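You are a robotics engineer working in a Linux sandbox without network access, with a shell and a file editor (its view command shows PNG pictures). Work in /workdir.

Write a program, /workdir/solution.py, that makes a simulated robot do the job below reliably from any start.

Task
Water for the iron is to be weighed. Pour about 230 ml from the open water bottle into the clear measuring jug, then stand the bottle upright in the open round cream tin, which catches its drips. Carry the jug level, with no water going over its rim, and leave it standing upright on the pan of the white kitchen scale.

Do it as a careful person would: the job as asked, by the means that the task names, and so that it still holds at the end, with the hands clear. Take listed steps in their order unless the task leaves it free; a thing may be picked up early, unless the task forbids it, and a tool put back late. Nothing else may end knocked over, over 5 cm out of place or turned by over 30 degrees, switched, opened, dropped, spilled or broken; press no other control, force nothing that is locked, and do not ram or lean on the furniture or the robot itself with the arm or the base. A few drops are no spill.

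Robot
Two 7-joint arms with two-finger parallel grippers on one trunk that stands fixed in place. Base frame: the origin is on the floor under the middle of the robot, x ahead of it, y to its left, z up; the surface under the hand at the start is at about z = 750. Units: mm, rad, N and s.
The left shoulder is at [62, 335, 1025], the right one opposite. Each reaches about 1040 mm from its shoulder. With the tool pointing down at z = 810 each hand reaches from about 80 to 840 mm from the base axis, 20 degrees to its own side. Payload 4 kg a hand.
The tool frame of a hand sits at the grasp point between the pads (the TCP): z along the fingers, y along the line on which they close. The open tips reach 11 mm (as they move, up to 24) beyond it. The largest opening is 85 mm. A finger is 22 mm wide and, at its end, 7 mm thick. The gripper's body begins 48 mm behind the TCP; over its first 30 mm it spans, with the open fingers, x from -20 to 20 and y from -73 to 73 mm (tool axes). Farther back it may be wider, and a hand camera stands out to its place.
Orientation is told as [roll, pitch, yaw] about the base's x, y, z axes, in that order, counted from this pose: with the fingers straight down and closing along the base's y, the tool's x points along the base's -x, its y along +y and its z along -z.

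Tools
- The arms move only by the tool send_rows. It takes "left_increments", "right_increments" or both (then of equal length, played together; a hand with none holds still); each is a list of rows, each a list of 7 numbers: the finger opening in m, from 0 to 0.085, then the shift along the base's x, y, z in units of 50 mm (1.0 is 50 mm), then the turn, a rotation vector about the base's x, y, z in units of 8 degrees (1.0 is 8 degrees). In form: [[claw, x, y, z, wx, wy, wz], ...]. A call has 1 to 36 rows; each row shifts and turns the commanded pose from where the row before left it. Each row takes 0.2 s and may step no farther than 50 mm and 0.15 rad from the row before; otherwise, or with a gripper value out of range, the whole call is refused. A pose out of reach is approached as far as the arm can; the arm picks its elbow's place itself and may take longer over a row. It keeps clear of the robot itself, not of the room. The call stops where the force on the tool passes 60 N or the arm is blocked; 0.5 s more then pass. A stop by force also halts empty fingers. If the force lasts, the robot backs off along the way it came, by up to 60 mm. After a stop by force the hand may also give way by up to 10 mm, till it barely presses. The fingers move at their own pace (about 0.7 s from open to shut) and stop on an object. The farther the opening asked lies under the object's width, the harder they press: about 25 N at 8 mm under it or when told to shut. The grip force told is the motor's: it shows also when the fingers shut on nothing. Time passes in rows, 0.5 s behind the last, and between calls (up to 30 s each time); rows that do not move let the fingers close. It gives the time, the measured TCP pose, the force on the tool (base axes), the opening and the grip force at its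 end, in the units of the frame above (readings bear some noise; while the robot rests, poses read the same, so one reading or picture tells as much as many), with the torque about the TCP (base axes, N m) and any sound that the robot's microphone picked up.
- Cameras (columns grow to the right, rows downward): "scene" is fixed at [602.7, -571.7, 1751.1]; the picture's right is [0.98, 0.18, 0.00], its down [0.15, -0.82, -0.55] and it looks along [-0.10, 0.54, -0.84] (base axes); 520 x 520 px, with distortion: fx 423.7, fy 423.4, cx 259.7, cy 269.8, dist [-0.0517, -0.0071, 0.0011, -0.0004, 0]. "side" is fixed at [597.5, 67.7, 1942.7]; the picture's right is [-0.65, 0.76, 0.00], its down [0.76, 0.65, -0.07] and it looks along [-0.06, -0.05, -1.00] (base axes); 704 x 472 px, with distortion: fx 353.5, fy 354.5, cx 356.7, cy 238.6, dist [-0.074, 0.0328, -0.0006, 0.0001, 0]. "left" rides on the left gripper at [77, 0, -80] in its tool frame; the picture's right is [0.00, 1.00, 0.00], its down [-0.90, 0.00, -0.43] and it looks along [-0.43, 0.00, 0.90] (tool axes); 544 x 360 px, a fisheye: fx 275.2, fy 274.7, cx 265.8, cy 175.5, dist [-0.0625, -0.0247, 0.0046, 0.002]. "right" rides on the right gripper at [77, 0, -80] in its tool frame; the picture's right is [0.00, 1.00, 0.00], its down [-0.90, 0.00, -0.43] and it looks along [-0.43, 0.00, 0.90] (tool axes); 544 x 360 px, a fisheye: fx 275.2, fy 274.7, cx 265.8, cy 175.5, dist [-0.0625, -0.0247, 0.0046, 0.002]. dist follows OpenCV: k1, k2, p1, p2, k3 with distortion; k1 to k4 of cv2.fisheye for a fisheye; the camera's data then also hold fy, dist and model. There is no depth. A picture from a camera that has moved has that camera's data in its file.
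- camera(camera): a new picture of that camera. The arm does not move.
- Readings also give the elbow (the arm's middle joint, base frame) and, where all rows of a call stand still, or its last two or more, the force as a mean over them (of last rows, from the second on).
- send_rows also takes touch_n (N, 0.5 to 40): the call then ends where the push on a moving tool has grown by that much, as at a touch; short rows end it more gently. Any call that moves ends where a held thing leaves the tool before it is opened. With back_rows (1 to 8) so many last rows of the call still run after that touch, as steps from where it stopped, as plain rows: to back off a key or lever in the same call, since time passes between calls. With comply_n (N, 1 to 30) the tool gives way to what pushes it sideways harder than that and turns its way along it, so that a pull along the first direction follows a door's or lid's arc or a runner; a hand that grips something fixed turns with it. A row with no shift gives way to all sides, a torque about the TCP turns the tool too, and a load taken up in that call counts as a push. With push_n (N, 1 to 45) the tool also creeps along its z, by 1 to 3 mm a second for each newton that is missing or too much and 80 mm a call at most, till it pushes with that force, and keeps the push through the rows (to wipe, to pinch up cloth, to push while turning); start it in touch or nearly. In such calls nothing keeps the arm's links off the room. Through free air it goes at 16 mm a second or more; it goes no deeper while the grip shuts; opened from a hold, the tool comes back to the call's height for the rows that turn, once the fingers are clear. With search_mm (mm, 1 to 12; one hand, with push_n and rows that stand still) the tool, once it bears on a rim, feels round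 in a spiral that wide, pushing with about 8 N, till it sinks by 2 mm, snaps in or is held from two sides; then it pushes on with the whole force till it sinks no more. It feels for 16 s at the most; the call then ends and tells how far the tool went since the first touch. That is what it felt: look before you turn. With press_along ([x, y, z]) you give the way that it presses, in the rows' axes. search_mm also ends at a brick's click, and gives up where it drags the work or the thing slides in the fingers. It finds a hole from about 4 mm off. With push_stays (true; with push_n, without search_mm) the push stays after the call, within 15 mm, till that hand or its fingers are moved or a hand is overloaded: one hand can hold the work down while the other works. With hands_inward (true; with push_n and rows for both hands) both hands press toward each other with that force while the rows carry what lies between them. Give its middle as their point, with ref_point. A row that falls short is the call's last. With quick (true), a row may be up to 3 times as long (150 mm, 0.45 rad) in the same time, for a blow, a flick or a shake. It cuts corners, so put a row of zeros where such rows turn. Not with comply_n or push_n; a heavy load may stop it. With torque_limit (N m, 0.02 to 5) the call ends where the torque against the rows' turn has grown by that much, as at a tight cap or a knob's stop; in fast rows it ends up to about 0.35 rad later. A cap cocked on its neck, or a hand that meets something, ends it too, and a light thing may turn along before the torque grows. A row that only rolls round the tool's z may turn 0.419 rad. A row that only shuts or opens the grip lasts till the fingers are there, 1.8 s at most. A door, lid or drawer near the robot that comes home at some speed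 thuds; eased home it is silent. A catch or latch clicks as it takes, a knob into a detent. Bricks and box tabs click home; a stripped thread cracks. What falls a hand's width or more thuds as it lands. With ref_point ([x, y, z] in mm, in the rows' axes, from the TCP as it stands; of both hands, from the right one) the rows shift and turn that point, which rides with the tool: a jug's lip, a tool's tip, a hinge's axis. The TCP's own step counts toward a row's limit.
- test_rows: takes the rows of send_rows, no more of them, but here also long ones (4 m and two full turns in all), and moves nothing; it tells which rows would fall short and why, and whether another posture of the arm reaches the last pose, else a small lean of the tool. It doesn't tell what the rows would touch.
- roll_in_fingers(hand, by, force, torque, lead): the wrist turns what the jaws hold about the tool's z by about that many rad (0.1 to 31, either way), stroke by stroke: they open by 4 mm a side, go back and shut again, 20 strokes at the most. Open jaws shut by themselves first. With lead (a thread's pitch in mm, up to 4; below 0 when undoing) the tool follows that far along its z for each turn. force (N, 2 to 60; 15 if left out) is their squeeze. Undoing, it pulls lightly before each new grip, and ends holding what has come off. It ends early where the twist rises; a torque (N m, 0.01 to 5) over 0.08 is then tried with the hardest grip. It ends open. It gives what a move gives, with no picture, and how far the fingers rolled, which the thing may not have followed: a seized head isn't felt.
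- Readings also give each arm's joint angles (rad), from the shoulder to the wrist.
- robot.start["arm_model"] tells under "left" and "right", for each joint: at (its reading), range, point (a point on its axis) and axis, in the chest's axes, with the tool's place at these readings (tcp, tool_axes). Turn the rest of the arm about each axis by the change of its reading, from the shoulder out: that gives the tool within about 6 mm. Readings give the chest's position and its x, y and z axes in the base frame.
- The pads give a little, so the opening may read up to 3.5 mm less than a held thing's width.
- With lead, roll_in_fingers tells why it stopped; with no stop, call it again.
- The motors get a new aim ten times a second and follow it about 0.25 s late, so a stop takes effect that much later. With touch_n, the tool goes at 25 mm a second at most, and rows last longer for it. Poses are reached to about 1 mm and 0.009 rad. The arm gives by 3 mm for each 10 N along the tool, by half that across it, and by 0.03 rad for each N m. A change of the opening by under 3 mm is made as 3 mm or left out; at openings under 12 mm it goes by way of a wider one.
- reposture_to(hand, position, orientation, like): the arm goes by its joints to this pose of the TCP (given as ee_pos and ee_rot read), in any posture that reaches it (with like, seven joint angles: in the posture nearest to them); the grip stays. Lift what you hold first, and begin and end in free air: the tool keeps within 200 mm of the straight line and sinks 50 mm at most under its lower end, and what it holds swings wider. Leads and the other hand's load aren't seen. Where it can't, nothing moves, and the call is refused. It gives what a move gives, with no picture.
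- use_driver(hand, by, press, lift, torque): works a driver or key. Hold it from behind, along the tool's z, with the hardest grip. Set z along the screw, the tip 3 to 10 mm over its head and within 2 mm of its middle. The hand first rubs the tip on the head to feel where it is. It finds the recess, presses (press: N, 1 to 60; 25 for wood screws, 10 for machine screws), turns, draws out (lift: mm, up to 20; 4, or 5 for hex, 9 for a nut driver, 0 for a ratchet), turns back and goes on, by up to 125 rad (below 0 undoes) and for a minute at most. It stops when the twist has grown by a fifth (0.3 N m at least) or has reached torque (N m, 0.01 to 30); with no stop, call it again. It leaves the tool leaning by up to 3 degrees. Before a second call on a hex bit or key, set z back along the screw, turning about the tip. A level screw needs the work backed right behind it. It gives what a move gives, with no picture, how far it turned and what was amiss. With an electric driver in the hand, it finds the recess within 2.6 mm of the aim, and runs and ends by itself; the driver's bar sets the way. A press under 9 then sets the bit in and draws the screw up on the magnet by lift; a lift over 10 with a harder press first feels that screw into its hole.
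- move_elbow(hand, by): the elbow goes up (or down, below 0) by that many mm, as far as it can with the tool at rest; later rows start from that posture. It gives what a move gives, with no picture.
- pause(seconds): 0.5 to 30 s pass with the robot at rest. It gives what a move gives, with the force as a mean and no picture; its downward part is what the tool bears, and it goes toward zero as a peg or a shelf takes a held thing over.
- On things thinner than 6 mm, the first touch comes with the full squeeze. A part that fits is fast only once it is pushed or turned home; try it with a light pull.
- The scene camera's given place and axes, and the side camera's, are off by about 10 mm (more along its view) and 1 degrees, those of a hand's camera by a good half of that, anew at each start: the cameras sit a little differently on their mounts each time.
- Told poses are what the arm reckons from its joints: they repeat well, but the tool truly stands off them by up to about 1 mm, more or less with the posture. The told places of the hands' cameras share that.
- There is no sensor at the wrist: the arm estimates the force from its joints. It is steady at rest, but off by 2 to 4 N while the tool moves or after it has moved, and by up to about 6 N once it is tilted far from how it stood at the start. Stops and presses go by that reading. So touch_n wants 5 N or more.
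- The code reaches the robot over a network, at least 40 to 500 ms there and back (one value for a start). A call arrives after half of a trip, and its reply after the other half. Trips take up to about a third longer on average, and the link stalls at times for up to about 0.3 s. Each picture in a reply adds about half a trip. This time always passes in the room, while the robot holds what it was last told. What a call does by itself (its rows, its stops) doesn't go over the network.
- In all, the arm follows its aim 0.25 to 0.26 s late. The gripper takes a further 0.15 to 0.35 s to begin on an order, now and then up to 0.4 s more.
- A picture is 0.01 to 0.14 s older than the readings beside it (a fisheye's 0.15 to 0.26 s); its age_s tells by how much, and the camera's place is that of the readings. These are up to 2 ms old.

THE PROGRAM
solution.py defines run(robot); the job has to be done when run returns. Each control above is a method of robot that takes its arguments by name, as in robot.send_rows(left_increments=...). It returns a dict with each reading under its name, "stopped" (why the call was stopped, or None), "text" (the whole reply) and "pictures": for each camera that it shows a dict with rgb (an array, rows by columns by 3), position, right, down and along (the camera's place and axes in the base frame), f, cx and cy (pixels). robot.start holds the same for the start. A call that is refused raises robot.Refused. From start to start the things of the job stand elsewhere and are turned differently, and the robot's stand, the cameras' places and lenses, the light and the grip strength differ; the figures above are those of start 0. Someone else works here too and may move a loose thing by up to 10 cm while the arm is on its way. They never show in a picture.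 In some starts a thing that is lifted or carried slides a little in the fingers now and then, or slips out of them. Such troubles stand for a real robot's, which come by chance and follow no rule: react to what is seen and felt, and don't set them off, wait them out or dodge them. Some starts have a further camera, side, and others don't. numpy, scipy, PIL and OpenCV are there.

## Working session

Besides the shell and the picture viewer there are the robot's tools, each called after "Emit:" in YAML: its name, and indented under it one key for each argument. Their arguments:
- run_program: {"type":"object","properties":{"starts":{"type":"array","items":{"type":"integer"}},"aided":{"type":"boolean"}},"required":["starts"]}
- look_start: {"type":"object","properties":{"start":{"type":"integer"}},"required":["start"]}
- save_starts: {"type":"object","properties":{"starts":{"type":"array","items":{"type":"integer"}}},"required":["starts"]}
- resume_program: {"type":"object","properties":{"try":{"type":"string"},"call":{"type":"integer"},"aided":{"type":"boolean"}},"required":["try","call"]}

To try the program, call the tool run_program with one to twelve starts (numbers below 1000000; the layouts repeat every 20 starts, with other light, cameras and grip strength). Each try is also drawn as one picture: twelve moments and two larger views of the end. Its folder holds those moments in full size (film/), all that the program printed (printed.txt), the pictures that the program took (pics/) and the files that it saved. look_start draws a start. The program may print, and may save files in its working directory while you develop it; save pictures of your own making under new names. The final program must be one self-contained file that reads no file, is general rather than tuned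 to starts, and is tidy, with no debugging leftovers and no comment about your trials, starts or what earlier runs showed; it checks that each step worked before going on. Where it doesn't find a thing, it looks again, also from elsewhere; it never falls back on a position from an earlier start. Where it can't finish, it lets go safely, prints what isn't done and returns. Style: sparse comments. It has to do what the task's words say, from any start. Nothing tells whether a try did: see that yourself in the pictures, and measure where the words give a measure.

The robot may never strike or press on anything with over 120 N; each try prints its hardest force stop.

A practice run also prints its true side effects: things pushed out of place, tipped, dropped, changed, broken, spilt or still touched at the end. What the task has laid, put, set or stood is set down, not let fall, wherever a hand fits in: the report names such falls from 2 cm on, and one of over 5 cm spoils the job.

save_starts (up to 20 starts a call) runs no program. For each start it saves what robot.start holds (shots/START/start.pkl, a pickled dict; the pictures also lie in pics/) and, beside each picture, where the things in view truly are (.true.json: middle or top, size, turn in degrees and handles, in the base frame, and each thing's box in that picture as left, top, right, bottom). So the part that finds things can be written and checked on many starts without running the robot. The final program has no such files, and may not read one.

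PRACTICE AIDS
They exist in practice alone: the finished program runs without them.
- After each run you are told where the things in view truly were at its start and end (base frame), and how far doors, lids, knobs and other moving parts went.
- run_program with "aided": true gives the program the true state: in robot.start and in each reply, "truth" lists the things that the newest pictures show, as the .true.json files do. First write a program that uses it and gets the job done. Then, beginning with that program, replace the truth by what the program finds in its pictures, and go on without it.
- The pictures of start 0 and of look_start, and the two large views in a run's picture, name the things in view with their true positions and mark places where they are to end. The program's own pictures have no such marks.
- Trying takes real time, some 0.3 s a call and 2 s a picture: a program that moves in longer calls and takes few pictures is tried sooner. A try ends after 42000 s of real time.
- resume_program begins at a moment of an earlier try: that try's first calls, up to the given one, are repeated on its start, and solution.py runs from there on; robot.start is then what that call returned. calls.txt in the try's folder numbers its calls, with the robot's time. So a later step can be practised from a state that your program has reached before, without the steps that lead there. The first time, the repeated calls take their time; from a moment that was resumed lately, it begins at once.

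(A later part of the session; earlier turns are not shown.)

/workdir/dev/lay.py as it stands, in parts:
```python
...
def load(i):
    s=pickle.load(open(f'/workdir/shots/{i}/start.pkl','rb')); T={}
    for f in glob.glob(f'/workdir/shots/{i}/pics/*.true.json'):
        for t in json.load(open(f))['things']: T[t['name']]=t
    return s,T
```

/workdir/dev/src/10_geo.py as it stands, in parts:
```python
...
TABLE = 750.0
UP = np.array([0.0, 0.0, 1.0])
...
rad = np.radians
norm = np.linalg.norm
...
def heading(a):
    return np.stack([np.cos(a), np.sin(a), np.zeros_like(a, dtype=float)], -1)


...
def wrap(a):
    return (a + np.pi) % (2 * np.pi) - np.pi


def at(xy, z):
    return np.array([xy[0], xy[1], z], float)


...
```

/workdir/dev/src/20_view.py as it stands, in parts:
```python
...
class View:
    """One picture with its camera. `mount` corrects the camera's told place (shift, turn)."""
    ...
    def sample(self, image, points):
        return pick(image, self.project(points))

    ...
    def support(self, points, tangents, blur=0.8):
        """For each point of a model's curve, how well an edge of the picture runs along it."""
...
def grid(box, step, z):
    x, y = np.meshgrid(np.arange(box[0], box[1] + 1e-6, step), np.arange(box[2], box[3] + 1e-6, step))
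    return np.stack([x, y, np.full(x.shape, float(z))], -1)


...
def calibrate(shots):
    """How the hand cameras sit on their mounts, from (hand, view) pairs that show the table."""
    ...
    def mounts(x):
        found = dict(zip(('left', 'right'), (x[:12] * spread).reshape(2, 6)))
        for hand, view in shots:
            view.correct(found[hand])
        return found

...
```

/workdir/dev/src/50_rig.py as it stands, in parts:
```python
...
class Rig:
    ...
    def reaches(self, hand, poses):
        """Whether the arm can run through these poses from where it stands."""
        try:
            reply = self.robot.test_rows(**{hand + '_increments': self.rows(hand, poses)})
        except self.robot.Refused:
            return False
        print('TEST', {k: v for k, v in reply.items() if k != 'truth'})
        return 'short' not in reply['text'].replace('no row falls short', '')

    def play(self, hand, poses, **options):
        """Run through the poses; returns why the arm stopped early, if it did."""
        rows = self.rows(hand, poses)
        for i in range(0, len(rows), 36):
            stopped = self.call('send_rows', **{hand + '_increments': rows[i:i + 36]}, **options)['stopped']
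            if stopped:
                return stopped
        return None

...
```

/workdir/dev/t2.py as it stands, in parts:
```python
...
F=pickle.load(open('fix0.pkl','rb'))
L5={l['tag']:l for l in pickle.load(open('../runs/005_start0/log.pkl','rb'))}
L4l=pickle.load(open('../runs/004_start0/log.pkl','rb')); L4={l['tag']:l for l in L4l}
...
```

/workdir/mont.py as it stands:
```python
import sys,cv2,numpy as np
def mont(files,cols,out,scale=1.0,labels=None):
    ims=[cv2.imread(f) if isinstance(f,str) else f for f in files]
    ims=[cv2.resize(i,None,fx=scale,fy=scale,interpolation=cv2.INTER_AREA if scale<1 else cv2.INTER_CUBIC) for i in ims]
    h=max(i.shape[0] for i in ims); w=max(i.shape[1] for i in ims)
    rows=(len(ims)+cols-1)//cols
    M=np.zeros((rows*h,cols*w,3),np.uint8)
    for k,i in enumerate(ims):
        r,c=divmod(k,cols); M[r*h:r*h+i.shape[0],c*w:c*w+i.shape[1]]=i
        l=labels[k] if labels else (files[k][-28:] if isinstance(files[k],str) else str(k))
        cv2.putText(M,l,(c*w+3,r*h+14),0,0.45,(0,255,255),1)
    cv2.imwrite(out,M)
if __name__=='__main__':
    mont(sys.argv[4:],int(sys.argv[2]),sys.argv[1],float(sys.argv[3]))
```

```bash
cd /workdir/dev
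python3 - <<'E'
s=open('src/50_rig.py').read()
a=s.index("        print('TEST'"); b=s.index("    def play")
s=s[:a]+"        return 'every row is in reach' in reply['text']\n\n"+s[b:]
open('src/50_rig.py','w').write(s)
E
cat > src/30_things.py <<'E'

# The things: their shapes, and finding them in pictures

JUG_HEIGHT, JUG_RIM, JUG_BASE, JUG_WALL, JUG_FLOOR = 145.0, 60.0, 48.5, 2.2, 3.5
TIN_HEIGHT, TIN_RADIUS, TIN_FLOOR = 85.0, 98.0, 4.0
BOTTLE_HEIGHT, BOTTLE_RADIUS, RING_HEIGHT, RING_RADIUS = 213.0, 32.0, 197.5, 15.7
SCALE_HEIGHT, PAN_OFFSET, BUTTON = 18.0, 18.0, np.array([-86.0, -55.0, 19.0])
WORKSPACE = (190, 1130, -380, 420)


def jug_radius(height):
    return JUG_BASE + (JUG_RIM - JUG_BASE) * height / JUG_HEIGHT


def arc(radius, z, n, start=0.0, end=2 * np.pi, centre=(0, 0)):
    """A curve is an array of rows [point, tangent]."""
    a = start + (np.arange(n) + 0.5) / n * (end - start)
    return np.hstack([radius * heading(a) + at(centre, z), heading(a + np.pi / 2)])


def line(a, b, n):
    a, b = np.array(a, float), np.array(b, float)
    u = (np.arange(n)[:, None] + 0.5) / n
    return np.hstack([a + (b - a) * u, np.tile((b - a) / norm(b - a), (n, 1))])


def mirrored(*curves):
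    half = np.vstack(curves)
    return np.vstack([half, half * [1, -1, 1, 1, -1, 1]])


def placed(curve, places):
    """A curve put on the table at each of the places [x, y, yaw]."""
    c, s = np.cos(places[:, 2:]), np.sin(places[:, 2:])
    x, y, z, u, v, w = curve.T
    points = np.stack([places[:, :1] + c * x - s * y, places[:, 1:2] + s * x + c * y, TABLE + z + 0 * c], -1)
    return points, np.stack([c * u - s * v, s * u + c * v, w + 0 * c], -1)


def flanks(view, places, heights, radii):
    """The two outlines of an upright cone as the camera sees them."""
    toward = view.place[:2] - places[:, :2]
    slope = (radii[-1] - radii[0]) / (heights[-1] - heights[0])
    at_camera = radii[0] + slope * (view.place[2] - TABLE - heights[0])
    spread = np.arccos(np.clip(at_camera / norm(toward, axis=1), -1, 1))
    angles = np.arctan2(toward[:, 1], toward[:, 0])[:, None] + spread[:, None] * [-1, 1]
    outward = np.repeat(heading(angles), len(heights), 1)
    points = (places * [1, 1, 0])[:, None] + outward * np.tile(radii, 2)[:, None] \
        + UP * (TABLE + np.tile(heights, 2))[:, None]
    return points, UP + slope * outward


def peaks(score, count, apart):
    top = (score == cv2.dilate(score, np.ones((2 * apart + 1,) * 2))) & (score > 0)
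    return sorted(map(tuple, np.argwhere(top)), key=lambda i: -score[i])[:count]


def climb(score, x, steps):
    """The nearest top of a function that rates many rows at once."""
    x, steps = np.array(x, float), np.array(steps, float)
    free = np.flatnonzero(steps)
    pattern = np.zeros((3 ** len(free), len(x)))
    pattern[:, free] = np.stack(np.meshgrid(*[[0, -1, 1]] * len(free)), -1).reshape(-1, len(free))
    for scale in (1, 0.5, 0.25, 0.1):
        for _ in range(8):
            best = score(x + pattern * steps * scale).argmax()
            if best == 0:
                break
            x = x + pattern[best] * steps * scale
    return x


class Thing:
    """Something that stands on the table at a place [x, y, yaw]."""
    name, enough, turns = '', 0.0, False

    def curves(self, view, places, rough):
        raise NotImplementedError

    def rate(self, view, places, rough):
        points, tangents = (np.concatenate(part, 1) for part in zip(*self.curves(view, places, rough)))
        return view.support(points, tangents, 1.8 if rough else 0.7).mean(1)

    def score(self, views, places, rough=False):
        return sum(self.rate(view, places, rough) for view in views)

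    def guesses(self, views, box):
        cells = grid(box, 4.0, 0)
        score = np.array([self.score(views, row, True) for row in cells])
        return [cells[i] for i in peaks(score, 5, 3)]

    def refine(self, views, place):
        steps = np.array([2.0, 2.0, 0.03 * self.turns])
        place = climb(lambda x: self.score(views, x, True), place, steps)
        return climb(lambda x: self.score(views, x), place, steps / 2)

    def shown(self, view, place):
        points = np.concatenate([part[0] for part in self.curves(view, place[None], False)], 1)
        return float(view.sample(view.clear, points).mean())

    def quality(self, views, place):
        """The evidence for the thing at this place, over the part of it that is in sight."""
        return float(self.score(views, place[None])[0]) / max(sum(self.shown(v, place) for v in views), 0.6)

    def find(self, views, near=None, reach=140):
        box = WORKSPACE if near is None else (near[0] - reach, near[0] + reach, near[1] - reach, near[1] + reach)
        found = [self.refine(views, guess) for guess in self.guesses(views, box)]
        if not found:
            return None
        best = max(found, key=lambda place: self.score(views, place[None])[0])
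        return best if self.quality(views, best) >= self.enough else None


class Tin(Thing):
    name, enough = 'tin', 0.2
    rim = arc(TIN_RADIUS - 0.7, TIN_HEIGHT, 72)
    foot = arc(TIN_RADIUS - 1.5, 2.0, 36)

    def curves(self, view, places, rough):
        return [placed(self.rim[::2 if rough else 1], places), placed(self.foot[::2 if rough else 1], places),
                flanks(view, places, np.linspace(10, 75, 4), np.full(4, TIN_RADIUS - 0.7))]


class Jug(Thing):
    """The place is that of the jug's axis, and the yaw points to its handle."""
    name, enough, turns = 'jug', 0.1, True
    rim = arc(JUG_RIM - 1, JUG_HEIGHT, 36)
    foot = arc(JUG_BASE - 1, 2.0, 24)
    outline = mirrored(arc(JUG_RIM - 1, JUG_HEIGHT, 26, 0, rad(143)), arc(JUG_BASE - 1, 2.0, 16, 0, np.pi),
                       line((-47.5, 35.5, 145), (-67, 8, 144), 8), line((62, 10, 135), (98, 10, 133), 5),
                       line((98, 10, 125), (96, 10, 35), 6), line((103, -9, 122), (103, 0, 122), 1))

    def curves(self, view, places, rough):
        heights = np.linspace(12, 135, 5 if rough else 12)
        sides = flanks(view, places, heights, jug_radius(heights) - 0.8)
        if rough:
            return [placed(self.rim, places), placed(self.foot, places), sides]
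        return [placed(self.outline, places), sides]

    def refine(self, views, place):
        place = climb(lambda x: self.score(views, x, True), place, [2, 2, 0])
        turned = np.array([[place[0], place[1], yaw] for yaw in rad(np.arange(0, 360, 2.0))])
        return climb(lambda x: self.score(views, x), turned[self.score(views, turned).argmax()], [1, 1, 0.02])


class Scale(Thing):
    """The yaw points away from the display."""
    name, enough, turns = 'scale', 0.2, True
    outline = mirrored(line((-92, 85, 17), (92, 85, 17), 14), line((110, 0, 17), (110, 67, 17), 5),
                       line((-110, 0, 17), (-110, 67, 17), 5), arc(18, 17, 2, 0, np.pi / 2, (92, 67)),
                       arc(18, 17, 2, np.pi / 2, np.pi, (-92, 67)), line((-97, 0, 18), (-97, 29, 18), 4),
                       line((-75, 0, 18), (-75, 29, 18), 4), line((-97, 29, 18), (-75, 29, 18), 3))
    outline = np.vstack([outline, arc(8.5, 20, 12, centre=BUTTON)])

    def curves(self, view, places, rough):
        return [placed(self.outline, places)]

    def guesses(self, views, box):
        cells = grid(np.add(box, [-100, 100, -100, 100]), 2.5, TABLE + BUTTON[2])
        dark = 0
        for view in views:
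            grey = view.sample(view.log.mean(2), cells)
            around = cv2.morphologyEx(grey, cv2.MORPH_CLOSE, cv2.getStructuringElement(cv2.MORPH_ELLIPSE, (11, 11)))
            dark = dark + cv2.GaussianBlur(around - grey, (0, 0), 2) * view.sample(view.clear, cells)
        yaws = rad(np.arange(0, 360, 1.5))
        found = []
        for i in peaks(dark, 80, 3):
            places = cells[i] - BUTTON[0] * heading(yaws) - BUTTON[1] * heading(yaws + np.pi / 2)
            places[:, 2] = yaws
            score = self.score(views, places, True)
            found.append((score.max(), places[score.argmax()]))
        return [place for _, place in sorted(found, key=lambda f: -f[0])[:4]]


def yellowness(view, blur):
    key = ('yellow', blur)
    if key not in view.fields:
        r, g, b = np.moveaxis(view.log, 2, 0)
        yellow = np.clip((g - b - np.maximum(g - r, 0) - 0.5 * np.maximum(r - g - 0.25, 0) - 0.15) / 0.6, 0, 1)
        view.fields[key] = cv2.GaussianBlur(yellow, (0, 0), blur)
    return view.fields[key]


def ring_contrast(view, centres, axis, blur):
    """How much yellower the neck ring is than its surroundings, were it at these centres."""
    sight = view.place - centres
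    front = sight - np.outer(sight @ axis, axis)
    distance = norm(front, axis=1)
    front /= distance[:, None]
    edge = np.arccos(np.minimum(RING_RADIUS / distance, 0.3))[:, None]
    gap = np.clip(norm(sight, axis=1) * 1.6 * blur / view.focal[0], 0.6, 4.0)[:, None]

    def yellow(angles, radius, rise):
        outward = np.cos(angles)[..., None] * front[:, None] + np.sin(angles)[..., None] * np.cross(axis, front)[:, None]
        points = centres[:, None] + outward * radius[..., None] + axis * rise[..., None]
        return view.sample(yellowness(view, blur), points).mean(1)

    inside, wall = np.minimum(gap, 2.5), np.full_like(gap, RING_RADIUS)
    near, ends = edge * np.linspace(-0.9, 0.9, 13), edge * [-1, 1]
    lower = yellow(near, wall, inside - 2.5) - yellow(near, wall + 0.5 * gap, -gap - 2.5)
    sides = yellow(ends, wall - np.minimum(gap, 1.2), 0 * gap) - yellow(ends, wall + gap, 0 * gap)
    return 0.65 * lower + 0.35 * sides


class Bottle(Thing):
    name, enough = 'bottle', 0.25

    def curves(self, view, places, rough):
        shoulder = np.linspace(140, 185, 4)
        return [flanks(view, places, np.linspace(20, 115, 6), np.full(6, BOTTLE_RADIUS - 0.7)),
                flanks(view, places, shoulder, np.interp(shoulder, [140, 185], [28.5, 14.5])),
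                placed(arc(RING_RADIUS, RING_HEIGHT, 8), places)]

    def rate(self, view, places, rough):
        centres = places * [1, 1, 0] + UP * (TABLE + RING_HEIGHT)
        return ring_contrast(view, centres, UP, 1.6 if rough else 0.7) + 0.5 * super().rate(view, places, rough)


JUG, BOTTLE, TIN, SCALE = Jug(), Bottle(), Tin(), Scale()

E
cat > tlib.py <<'E'
import glob,pickle,time,sys,os
sys.path.insert(0,'/workdir')
for f in sorted(glob.glob('/workdir/dev/src/*.py')): exec(compile(open(f).read(),f,'exec'))
from mont import mont
np.set_printoptions(precision=1,suppress=True,linewidth=180)
def truth(L,upto=None):
    T={}
    for l in L[:upto]:
        for t in l['r'].get('truth',[]): T[t['name']]={**T.get(t['name'],{}),**t}
    o={}
    if 'measuring jug' in T:
        t=T['measuring jug']; y=rad(t['yaw']); o['jug']=np.r_[(np.array(t['centre'])-16.5*heading(y))[:2],y]
    if 'water bottle' in T: o['bottle']=np.r_[T['water bottle']['centre'][:2],0.]
    if 'button tin' in T: o['tin']=np.r_[T['button tin']['top'][:2],0.]
    if 'kitchen scale' in T: o['scale']=np.r_[T['kitchen scale']['centre'][:2],rad(T['kitchen scale']['yaw']+90)]
    return o
def err(p,t):
    return 'None' if p is None else '[%5.1f %5.1f %4.0f]'%(p[0]-t[0],p[1]-t[1],np.degrees(wrap(p[2]-t[2])))
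E
cat > t3.py <<'E'
exec(open('tlib.py').read())
for d in sorted(glob.glob('../runs/007_*')):
    L=pickle.load(open(d+'/log.pkl','rb')); T=truth(L)
    shots=[(l['cam'],View(l['pic'])) for l in L[:7]]
    t=time.time(); M=calibrate(shots); t1=time.time()
    pickle.dump(M,open(d+'/mounts.pkl','wb'))
    V=[v for _,v in shots]; o=''
    for th in (JUG,BOTTLE,TIN,SCALE):
        p=th.find(V); o+=' %s %s q%.2f'%(th.name,err(p,T[th.name]),th.quality(V,T[th.name] if p is None else p))
    print(d[-8:],'%.0f+%.0fs'%(t1-t,time.time()-t1),o)
E
python3 t3.py
```

```text
7_start1 5+11s  jug [ -0.8   0.1   -0] q0.80 bottle [  0.4  -0.1    0] q0.38 tin [ -1.0  -0.9    0] q1.37 scale [  0.1   0.1    0] q1.38
_start10 4+12s  jug [ -1.7   1.5   -1] q0.71 bottle [ -0.3   0.8    0] q0.54 tin [ -0.2   0.6    0] q1.29 scale [ -1.6  -1.2    0] q1.61
_start13 4+11s  jug [  0.8  -3.2    1] q0.84 bottle [  0.1  -0.2    0] q0.44 tin [ -0.6  -0.5    0] q1.43 scale [  2.3   1.6    0] q1.24
7_start3 4+11s  jug [  0.3   1.4    1] q0.82 bottle [  1.6   0.0    0] q0.39 tin [ -0.6   1.6    0] q1.40 scale [  1.1   0.8   -0] q1.37
7_start5 5+10s  jug [ -0.1   1.0    1] q0.71 bottle [  1.9   1.4    0] q0.73 tin [  2.4   0.7    0] q1.49 scale [  0.3   0.4    0] q1.22
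7_start7 3+11s  jug [ -2.9  -0.1    1] q0.77 bottle [  0.1   4.8    0] q0.43 tin [  4.2   1.4    0] q1.57 scale [ -1.8  -1.1    0] q1.24
7_start8 4+11s  jug [ -1.1  -0.7   -1] q0.76 bottle [  0.5  -0.3    0] q0.52 tin [ -0.2  -1.5    0] q1.34 scale [  0.3   0.0    0] q1.41
7_start9 5+11s  jug [  1.3  -0.1    1] q0.62 bottle [ -0.9   2.8    0] q0.43 tin [  2.0   1.2    0] q1.43 scale [  0.3  -2.1    0] q1.33
```

```bash
cd /workdir/dev; cat src/10_geo.py src/20_view.py
```

```text
"""Pour 230 ml from the bottle into the jug, stand the bottle in the tin, put the jug on the scale.

The left hand handles the bottle. The right hand watches the water level, then carries the jug.
Lengths are in mm, in the base frame.
"""
import cv2
import numpy as np
from scipy.optimize import least_squares, minimize
from scipy.spatial.transform import Rotation

TARGET_ML = 230.0
TABLE = 750.0
UP = np.array([0.0, 0.0, 1.0])
POINT_DOWN = np.diag([-1.0, 1.0, -1.0])
CAMERA_IN_TOOL = np.array([77.0, 0.0, -80.0])
OPEN = 85.0
rad = np.radians
norm = np.linalg.norm


class Trouble(Exception):
    pass


# Geometry

def rot(v):
    return cv2.Rodrigues(np.asarray(v, float))[0]


def rotvec(R):
    return Rotation.from_matrix(R).as_rotvec()


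def heading(a):
    return np.stack([np.cos(a), np.sin(a), np.zeros_like(a, dtype=float)], -1)


def bearing(v):
    return float(np.arctan2(v[1], v[0]))


def wrap(a):
    return (a + np.pi) % (2 * np.pi) - np.pi


def at(xy, z):
    return np.array([xy[0], xy[1], z], float)


def downward(yaw, lean=0.0):
    """Fingers down, then leant toward `yaw`; the camera looks toward `yaw`."""
    return rot(UP * yaw) @ rot([0, -lean, 0]) @ POINT_DOWN


def sideways(yaw, dip):
    """Fingers toward `yaw` and `dip` under the level, with the camera on top."""
    return downward(yaw + np.pi, dip - np.pi / 2)


def viewpoint(target, yaw, tilt, distance):
    """The tool pose whose camera sees `target` clear of the fingers, `tilt` off the vertical."""
    R = downward(yaw, tilt - rad(17))
    sight = heading(yaw) * np.sin(tilt) - UP * np.cos(tilt)
    return np.asarray(target, float) - distance * sight - R @ CAMERA_IN_TOOL, R


def between(a, b, step, turn, ease=False):
    """Poses from a (left out) to b, at most `step` mm and `turn` rad apart."""
    shift, spin = b[0] - a[0], rotvec(b[1] @ a[1].T)
    n = max(1, int(np.ceil(max(norm(shift) / step, norm(spin) / turn) * (1.6 if ease else 1))))
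    u = np.arange(1, n + 1) / n
    if ease:
        u = (1 - np.cos(np.pi * u)) / 2
    return [(a[0] + shift * k, rot(spin * k) @ a[1]) for k in u]


class Arm:
    """Kinematics of one arm, used to choose postures that leave room in every joint."""

    def __init__(self, start, hand):
        model = start['arm_model'][hand]
        chest, axes = np.array(start['chest position']), np.array(start['chest axes'])
        self.rest = np.array(model['at'])
        self.low, self.high = np.array(model['range']).T
        self.points = np.array(model['point']) @ axes + chest
        self.axes = np.array(model['axis']) @ axes
        self.tcp = np.array(model['tcp']) @ axes + chest
        self.tool = (np.array(model['tool_axes']) @ axes).T

    def forward(self, q):
        R, t, points, axes = np.eye(3), np.zeros(3), [], []
        for point, axis, angle in zip(self.points, self.axes, q - self.rest):
            points.append(R @ point + t)
            axes.append(R @ axis)
            turn = rot(axis * angle)
            t, R = t + R @ (point - turn @ point), R @ turn
        return R @ self.tcp + t, R @ self.tool, np.array(points), np.array(axes)

    def solve(self, pose, q, steps=40):
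        """Joint angles for a pose, starting from q; None if they aren't found."""
        middle, half = (self.low + self.high) / 2, (self.high - self.low) / 2
        for i in range(steps):
            p, R, points, axes = self.forward(q)
            error = np.r_[(pose[0] - p) / 300, rotvec(pose[1] @ R.T)]
            settling = i < steps / 2
            if not settling and norm(error) < 3e-3:
                return q
            J = np.vstack([np.cross(axes, p - points).T / 300, axes.T])
            inverse = J.T @ np.linalg.inv(J @ J.T + 1e-3 * np.eye(6))
            dq = inverse @ error
            if settling:
                dq -= 0.15 * (np.eye(7) - inverse @ J) @ ((q - middle) / half) ** 5
            q = np.clip(q + dq * min(1, 0.3 / max(np.abs(dq).max(), 1e-9)), self.low + 0.05, self.high - 0.05)
        return None

    def room(self, q):
        return float(np.minimum(q - self.low, self.high - q).min())

    def posture(self, pose, now):
        """A roomy posture for a pose, with the elbow up and the wrist not flipped."""
        swing = -bearing(pose[0] - 310 * pose[1][:, 2] - self.points[1])
        found = []
        for twist in (-1.0, 0.0, 1.0):
            for roll in (-2.0, 0.0, 2.0):
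                q = self.solve(pose, np.array([swing, 0.7, 0.0, 1.5, twist, 0.9, roll]))
                if q is not None and abs(q[4]) < 2.0:
                    elbow = self.forward(q)[2][3, 2]
                    found.append((min(self.room(q), 0.6) + elbow / 600 - 0.02 * np.abs(q - now).sum(), q))
        return max(found, key=lambda f: f[0])[1] if found else None


# Cameras

class View:
    """One picture with its camera. `mount` corrects the camera's told place (shift, turn)."""

    def __init__(self, picture, mount=None):
        self.rgb = np.ascontiguousarray(picture['rgb'])
        self.told_place = np.array(picture['position'], float)
        u, _, v = np.linalg.svd(np.array([picture['right'], picture['down'], picture['along']], float).T)
        self.told_axes = u @ v
        self.focal = np.array([picture['f'], picture.get('fy', picture['f'])], float)
        self.centre = np.array([picture['cx'], picture['cy']], float)
        self.fisheye = picture.get('model') == 'fisheye'
        self.dist = np.r_[picture.get('dist', []), np.zeros(5)][:5]
        self.correct(np.zeros(6) if mount is None else mount)
        self.log = np.log(self.rgb.astype(np.float32) + 20)
        self.clear = self.unblocked()
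        self.fields = {}

    def correct(self, mount):
        self.place = self.told_place + self.told_axes @ mount[:3]
        self.axes = self.told_axes @ rot(mount[3:])

    def unblocked(self):
        """The part of the picture that is neither the fisheye's border nor the open fingers."""
        if not self.fisheye:
            return np.ones(self.rgb.shape[:2], np.uint8)
        mask = np.zeros(self.rgb.shape[:2], np.uint8)
        cv2.circle(mask, tuple(int(c) for c in self.centre), int(0.93 * self.focal[0]), 1, -1)
        half = np.array([[.3, .55], [.22, .4], [.25, .12], [.47, .12], [.72, .32], [2, .35], [2, 2]])
        outline = np.vstack([half, half[::-1] * [-1, 1]])
        cv2.fillPoly(mask, [np.int32(outline * self.focal + self.centre)], 0)
        mask[:2] = mask[-2:] = 0
        return mask

    def project(self, points):
        c, k = (points - self.place) @ self.axes, self.dist
        if self.fisheye:
            r = np.hypot(c[..., 0], c[..., 1]) + 1e-9
            t = np.minimum(np.arctan2(r, c[..., 2]), 1.5)
            s = t * t
            d = c[..., :2] * (t * (1 + s * (k[0] + s * (k[1] + s * (k[2] + s * k[3])))) / r)[..., None]
        else:
            x, y = (np.clip(c[..., i] / np.maximum(c[..., 2], 1e-3), -1.6, 1.6) for i in (0, 1))
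            s = x * x + y * y
            g = 1 + s * (k[0] + s * (k[1] + s * k[4]))
            d = np.stack([x * g + 2 * k[2] * x * y + k[3] * (s + 2 * x * x),
                          y * g + 2 * k[3] * x * y + k[2] * (s + 2 * y * y)], -1)
        return d * self.focal + self.centre

    def sample(self, image, points):
        return pick(image, self.project(points))

    def edges(self, blur):
        """Edge strength and direction (as a doubled angle), evened out for contrast."""
        if blur not in self.fields:
            if 'tensor' not in self.fields:
                smooth = cv2.GaussianBlur(self.log.mean(2), (0, 0), 0.7)
                gx, gy = (cv2.Scharr(smooth, cv2.CV_32F, i, 1 - i, scale=1 / 32) for i in (1, 0))
                energy = gx * gx + gy * gy
                noise = np.percentile(energy[self.clear > 0], 25)
                level = cv2.GaussianBlur(energy, (0, 0), 2.5) + 8 * noise + 0.002 ** 2
                self.fields['tensor'] = np.dstack([gx * gx - gy * gy, 2 * gx * gy]) / level[..., None]
            self.fields[blur] = cv2.GaussianBlur(self.fields['tensor'], (0, 0), blur) * self.clear[..., None]
        return self.fields[blur]

    def support(self, points, tangents, blur=0.8):
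        """For each point of a model's curve, how well an edge of the picture runs along it."""
        uv = self.project(points)
        d = self.project(points + tangents) - uv
        du, dv = d[..., 0], d[..., 1]
        field = pick(self.edges(blur), uv)
        return (field[..., 0] * (dv * dv - du * du) - field[..., 1] * 2 * du * dv) / (du * du + dv * dv + 1e-9)


def pick(image, uv):
    """The image's values at pixel places of any shape; zero outside it."""
    flat = uv.reshape(-1, 2).astype(np.float32)
    padded = np.zeros((-(-len(flat) // 512) * 512, 2), np.float32)
    padded[:len(flat)] = flat
    values = cv2.remap(image, padded.reshape(-1, 512, 2), None, cv2.INTER_LINEAR)
    return values.reshape(len(padded), -1)[:len(flat)].reshape(uv.shape[:-1] + image.shape[2:])


def grid(box, step, z):
    x, y = np.meshgrid(np.arange(box[0], box[1] + 1e-6, step), np.arange(box[2], box[3] + 1e-6, step))
    return np.stack([x, y, np.full(x.shape, float(z))], -1)


def table_matches(views, reach):
    """Patches of the table top that are seen in two views: (view, view, ray, ray)."""
    step, half = 2.0, 11
    plane = grid((200, 1100, -700, 400), step, TABLE + 3)
    margin = half + reach
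    maps = []
    for view in views:
        sight = plane - view.place
        distance = norm(sight, axis=-1)
        valid = (view.sample(view.clear, plane) > 0) & (-sight[..., 2] > 0.4 * distance) & (distance < 750)
        valid = cv2.erode(np.uint8(valid), np.ones((2 * half + 3,) * 2, np.uint8))
        valid[:margin] = valid[-margin:] = 0
        valid[:, :margin] = valid[:, -margin:] = 0
        maps.append((cv2.GaussianBlur(view.sample(view.log, plane), (0, 0), 1.0), valid))
    matches = []
    for a, (image, valid) in enumerate(maps):
        corner = cv2.cornerMinEigenVal(image.mean(2), 15) + cv2.cornerMinEigenVal(image[..., 0], 15)
        for y, x in np.argwhere((corner == cv2.dilate(corner, np.ones((13, 13)))) & (valid > 0) & (corner > 2e-5)):
            patch = image[y - half:y + half + 1, x - half:x + half + 1]
            for b, (other, other_valid) in enumerate(maps):
                if b == a or not other_valid[y, x]:
                    continue
                window = other[y - margin:y + margin + 1, x - margin:x + margin + 1]
                peak = sharp_peak(cv2.matchTemplate(window, patch, cv2.TM_CCOEFF_NORMED))
                if peak is not None:
                    twin = plane[y, x] + step * np.r_[peak - reach, 0]
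                    matches.append((a, b, (plane[y, x] - views[a].place) @ views[a].axes,
                                    (twin - views[b].place) @ views[b].axes))
    return matches


def sharp_peak(score):
    i, j = np.unravel_index(score.argmax(), score.shape)
    if score[i, j] < 0.88 or not (0 < i < score.shape[0] - 1 and 0 < j < score.shape[1] - 1):
        return None
    w = score[i - 1:i + 2, j - 1:j + 2].astype(float)
    cross = (w[0, 2] + w[2, 0] - w[2, 2] - w[0, 0]) / 4
    curve = np.array([[2 * w[1, 1] - w[1, 0] - w[1, 2], cross], [cross, 2 * w[1, 1] - w[0, 1] - w[2, 1]]])
    if np.linalg.eigvalsh(curve)[0] < 0.004:
        return None
    shift = np.linalg.solve(curve, [(w[1, 2] - w[1, 0]) / 2, (w[2, 1] - w[0, 1]) / 2])
    return np.array([j, i]) + shift if np.abs(shift).max() <= 1 else None


def calibrate(shots):
    """How the hand cameras sit on their mounts, from (hand, view) pairs that show the table."""
    views = [view for _, view in shots]
    spread = np.tile([5, 5, 5, .008, .008, .008], 2)

    def mounts(x):
        found = dict(zip(('left', 'right'), (x[:12] * spread).reshape(2, 6)))
        for hand, view in shots:
            view.correct(found[hand])
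        return found

    def gaps(x):
        mounts(x)
        places, axes = np.array([v.place for v in views]), np.array([v.axes for v in views])
        hits, slopes = [], []
        for index, rays in ((first, first_rays), (second, second_rays)):
            d = np.einsum('nij,nj->ni', axes[index], rays)
            slopes.append(d[:, :2] / d[:, 2:])
            hits.append(places[index, :2] + slopes[-1] * (TABLE + 3 + 2 * x[12] - places[index, 2:]))
        e, parallax = hits[0] - hits[1], slopes[0] - slopes[1]
        size = norm(parallax, axis=1) + 1e-6
        along = (e * parallax).sum(1) / size
        across = (e[:, 0] * parallax[:, 1] - e[:, 1] * parallax[:, 0]) / size
        return np.c_[along / np.hypot(0.8, 2.5 * size), across / 0.8]

    x = np.zeros(13)
    for reach, widths in ((14, (8, 4, 2)), (7, (1.5, 1.0))):
        matches = table_matches(views, reach)
        if len(matches) < 40:
            return None
        first, second, first_rays, second_rays = (np.array(column) for column in zip(*matches))
        for width in np.repeat(widths, 3):
            e = (gaps(x) / width) ** 2
            weight = 0.5 / (1 + np.c_[e.sum(1), e[:, 1] + np.minimum(0.1 * e[:, 0], 1)])
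            x = least_squares(lambda v: np.r_[(gaps(v) * weight).ravel(), v], x, max_nfev=4).x
    return mounts(x) if (norm(gaps(x), axis=1) < 1.5).sum() >= 40 else None
```

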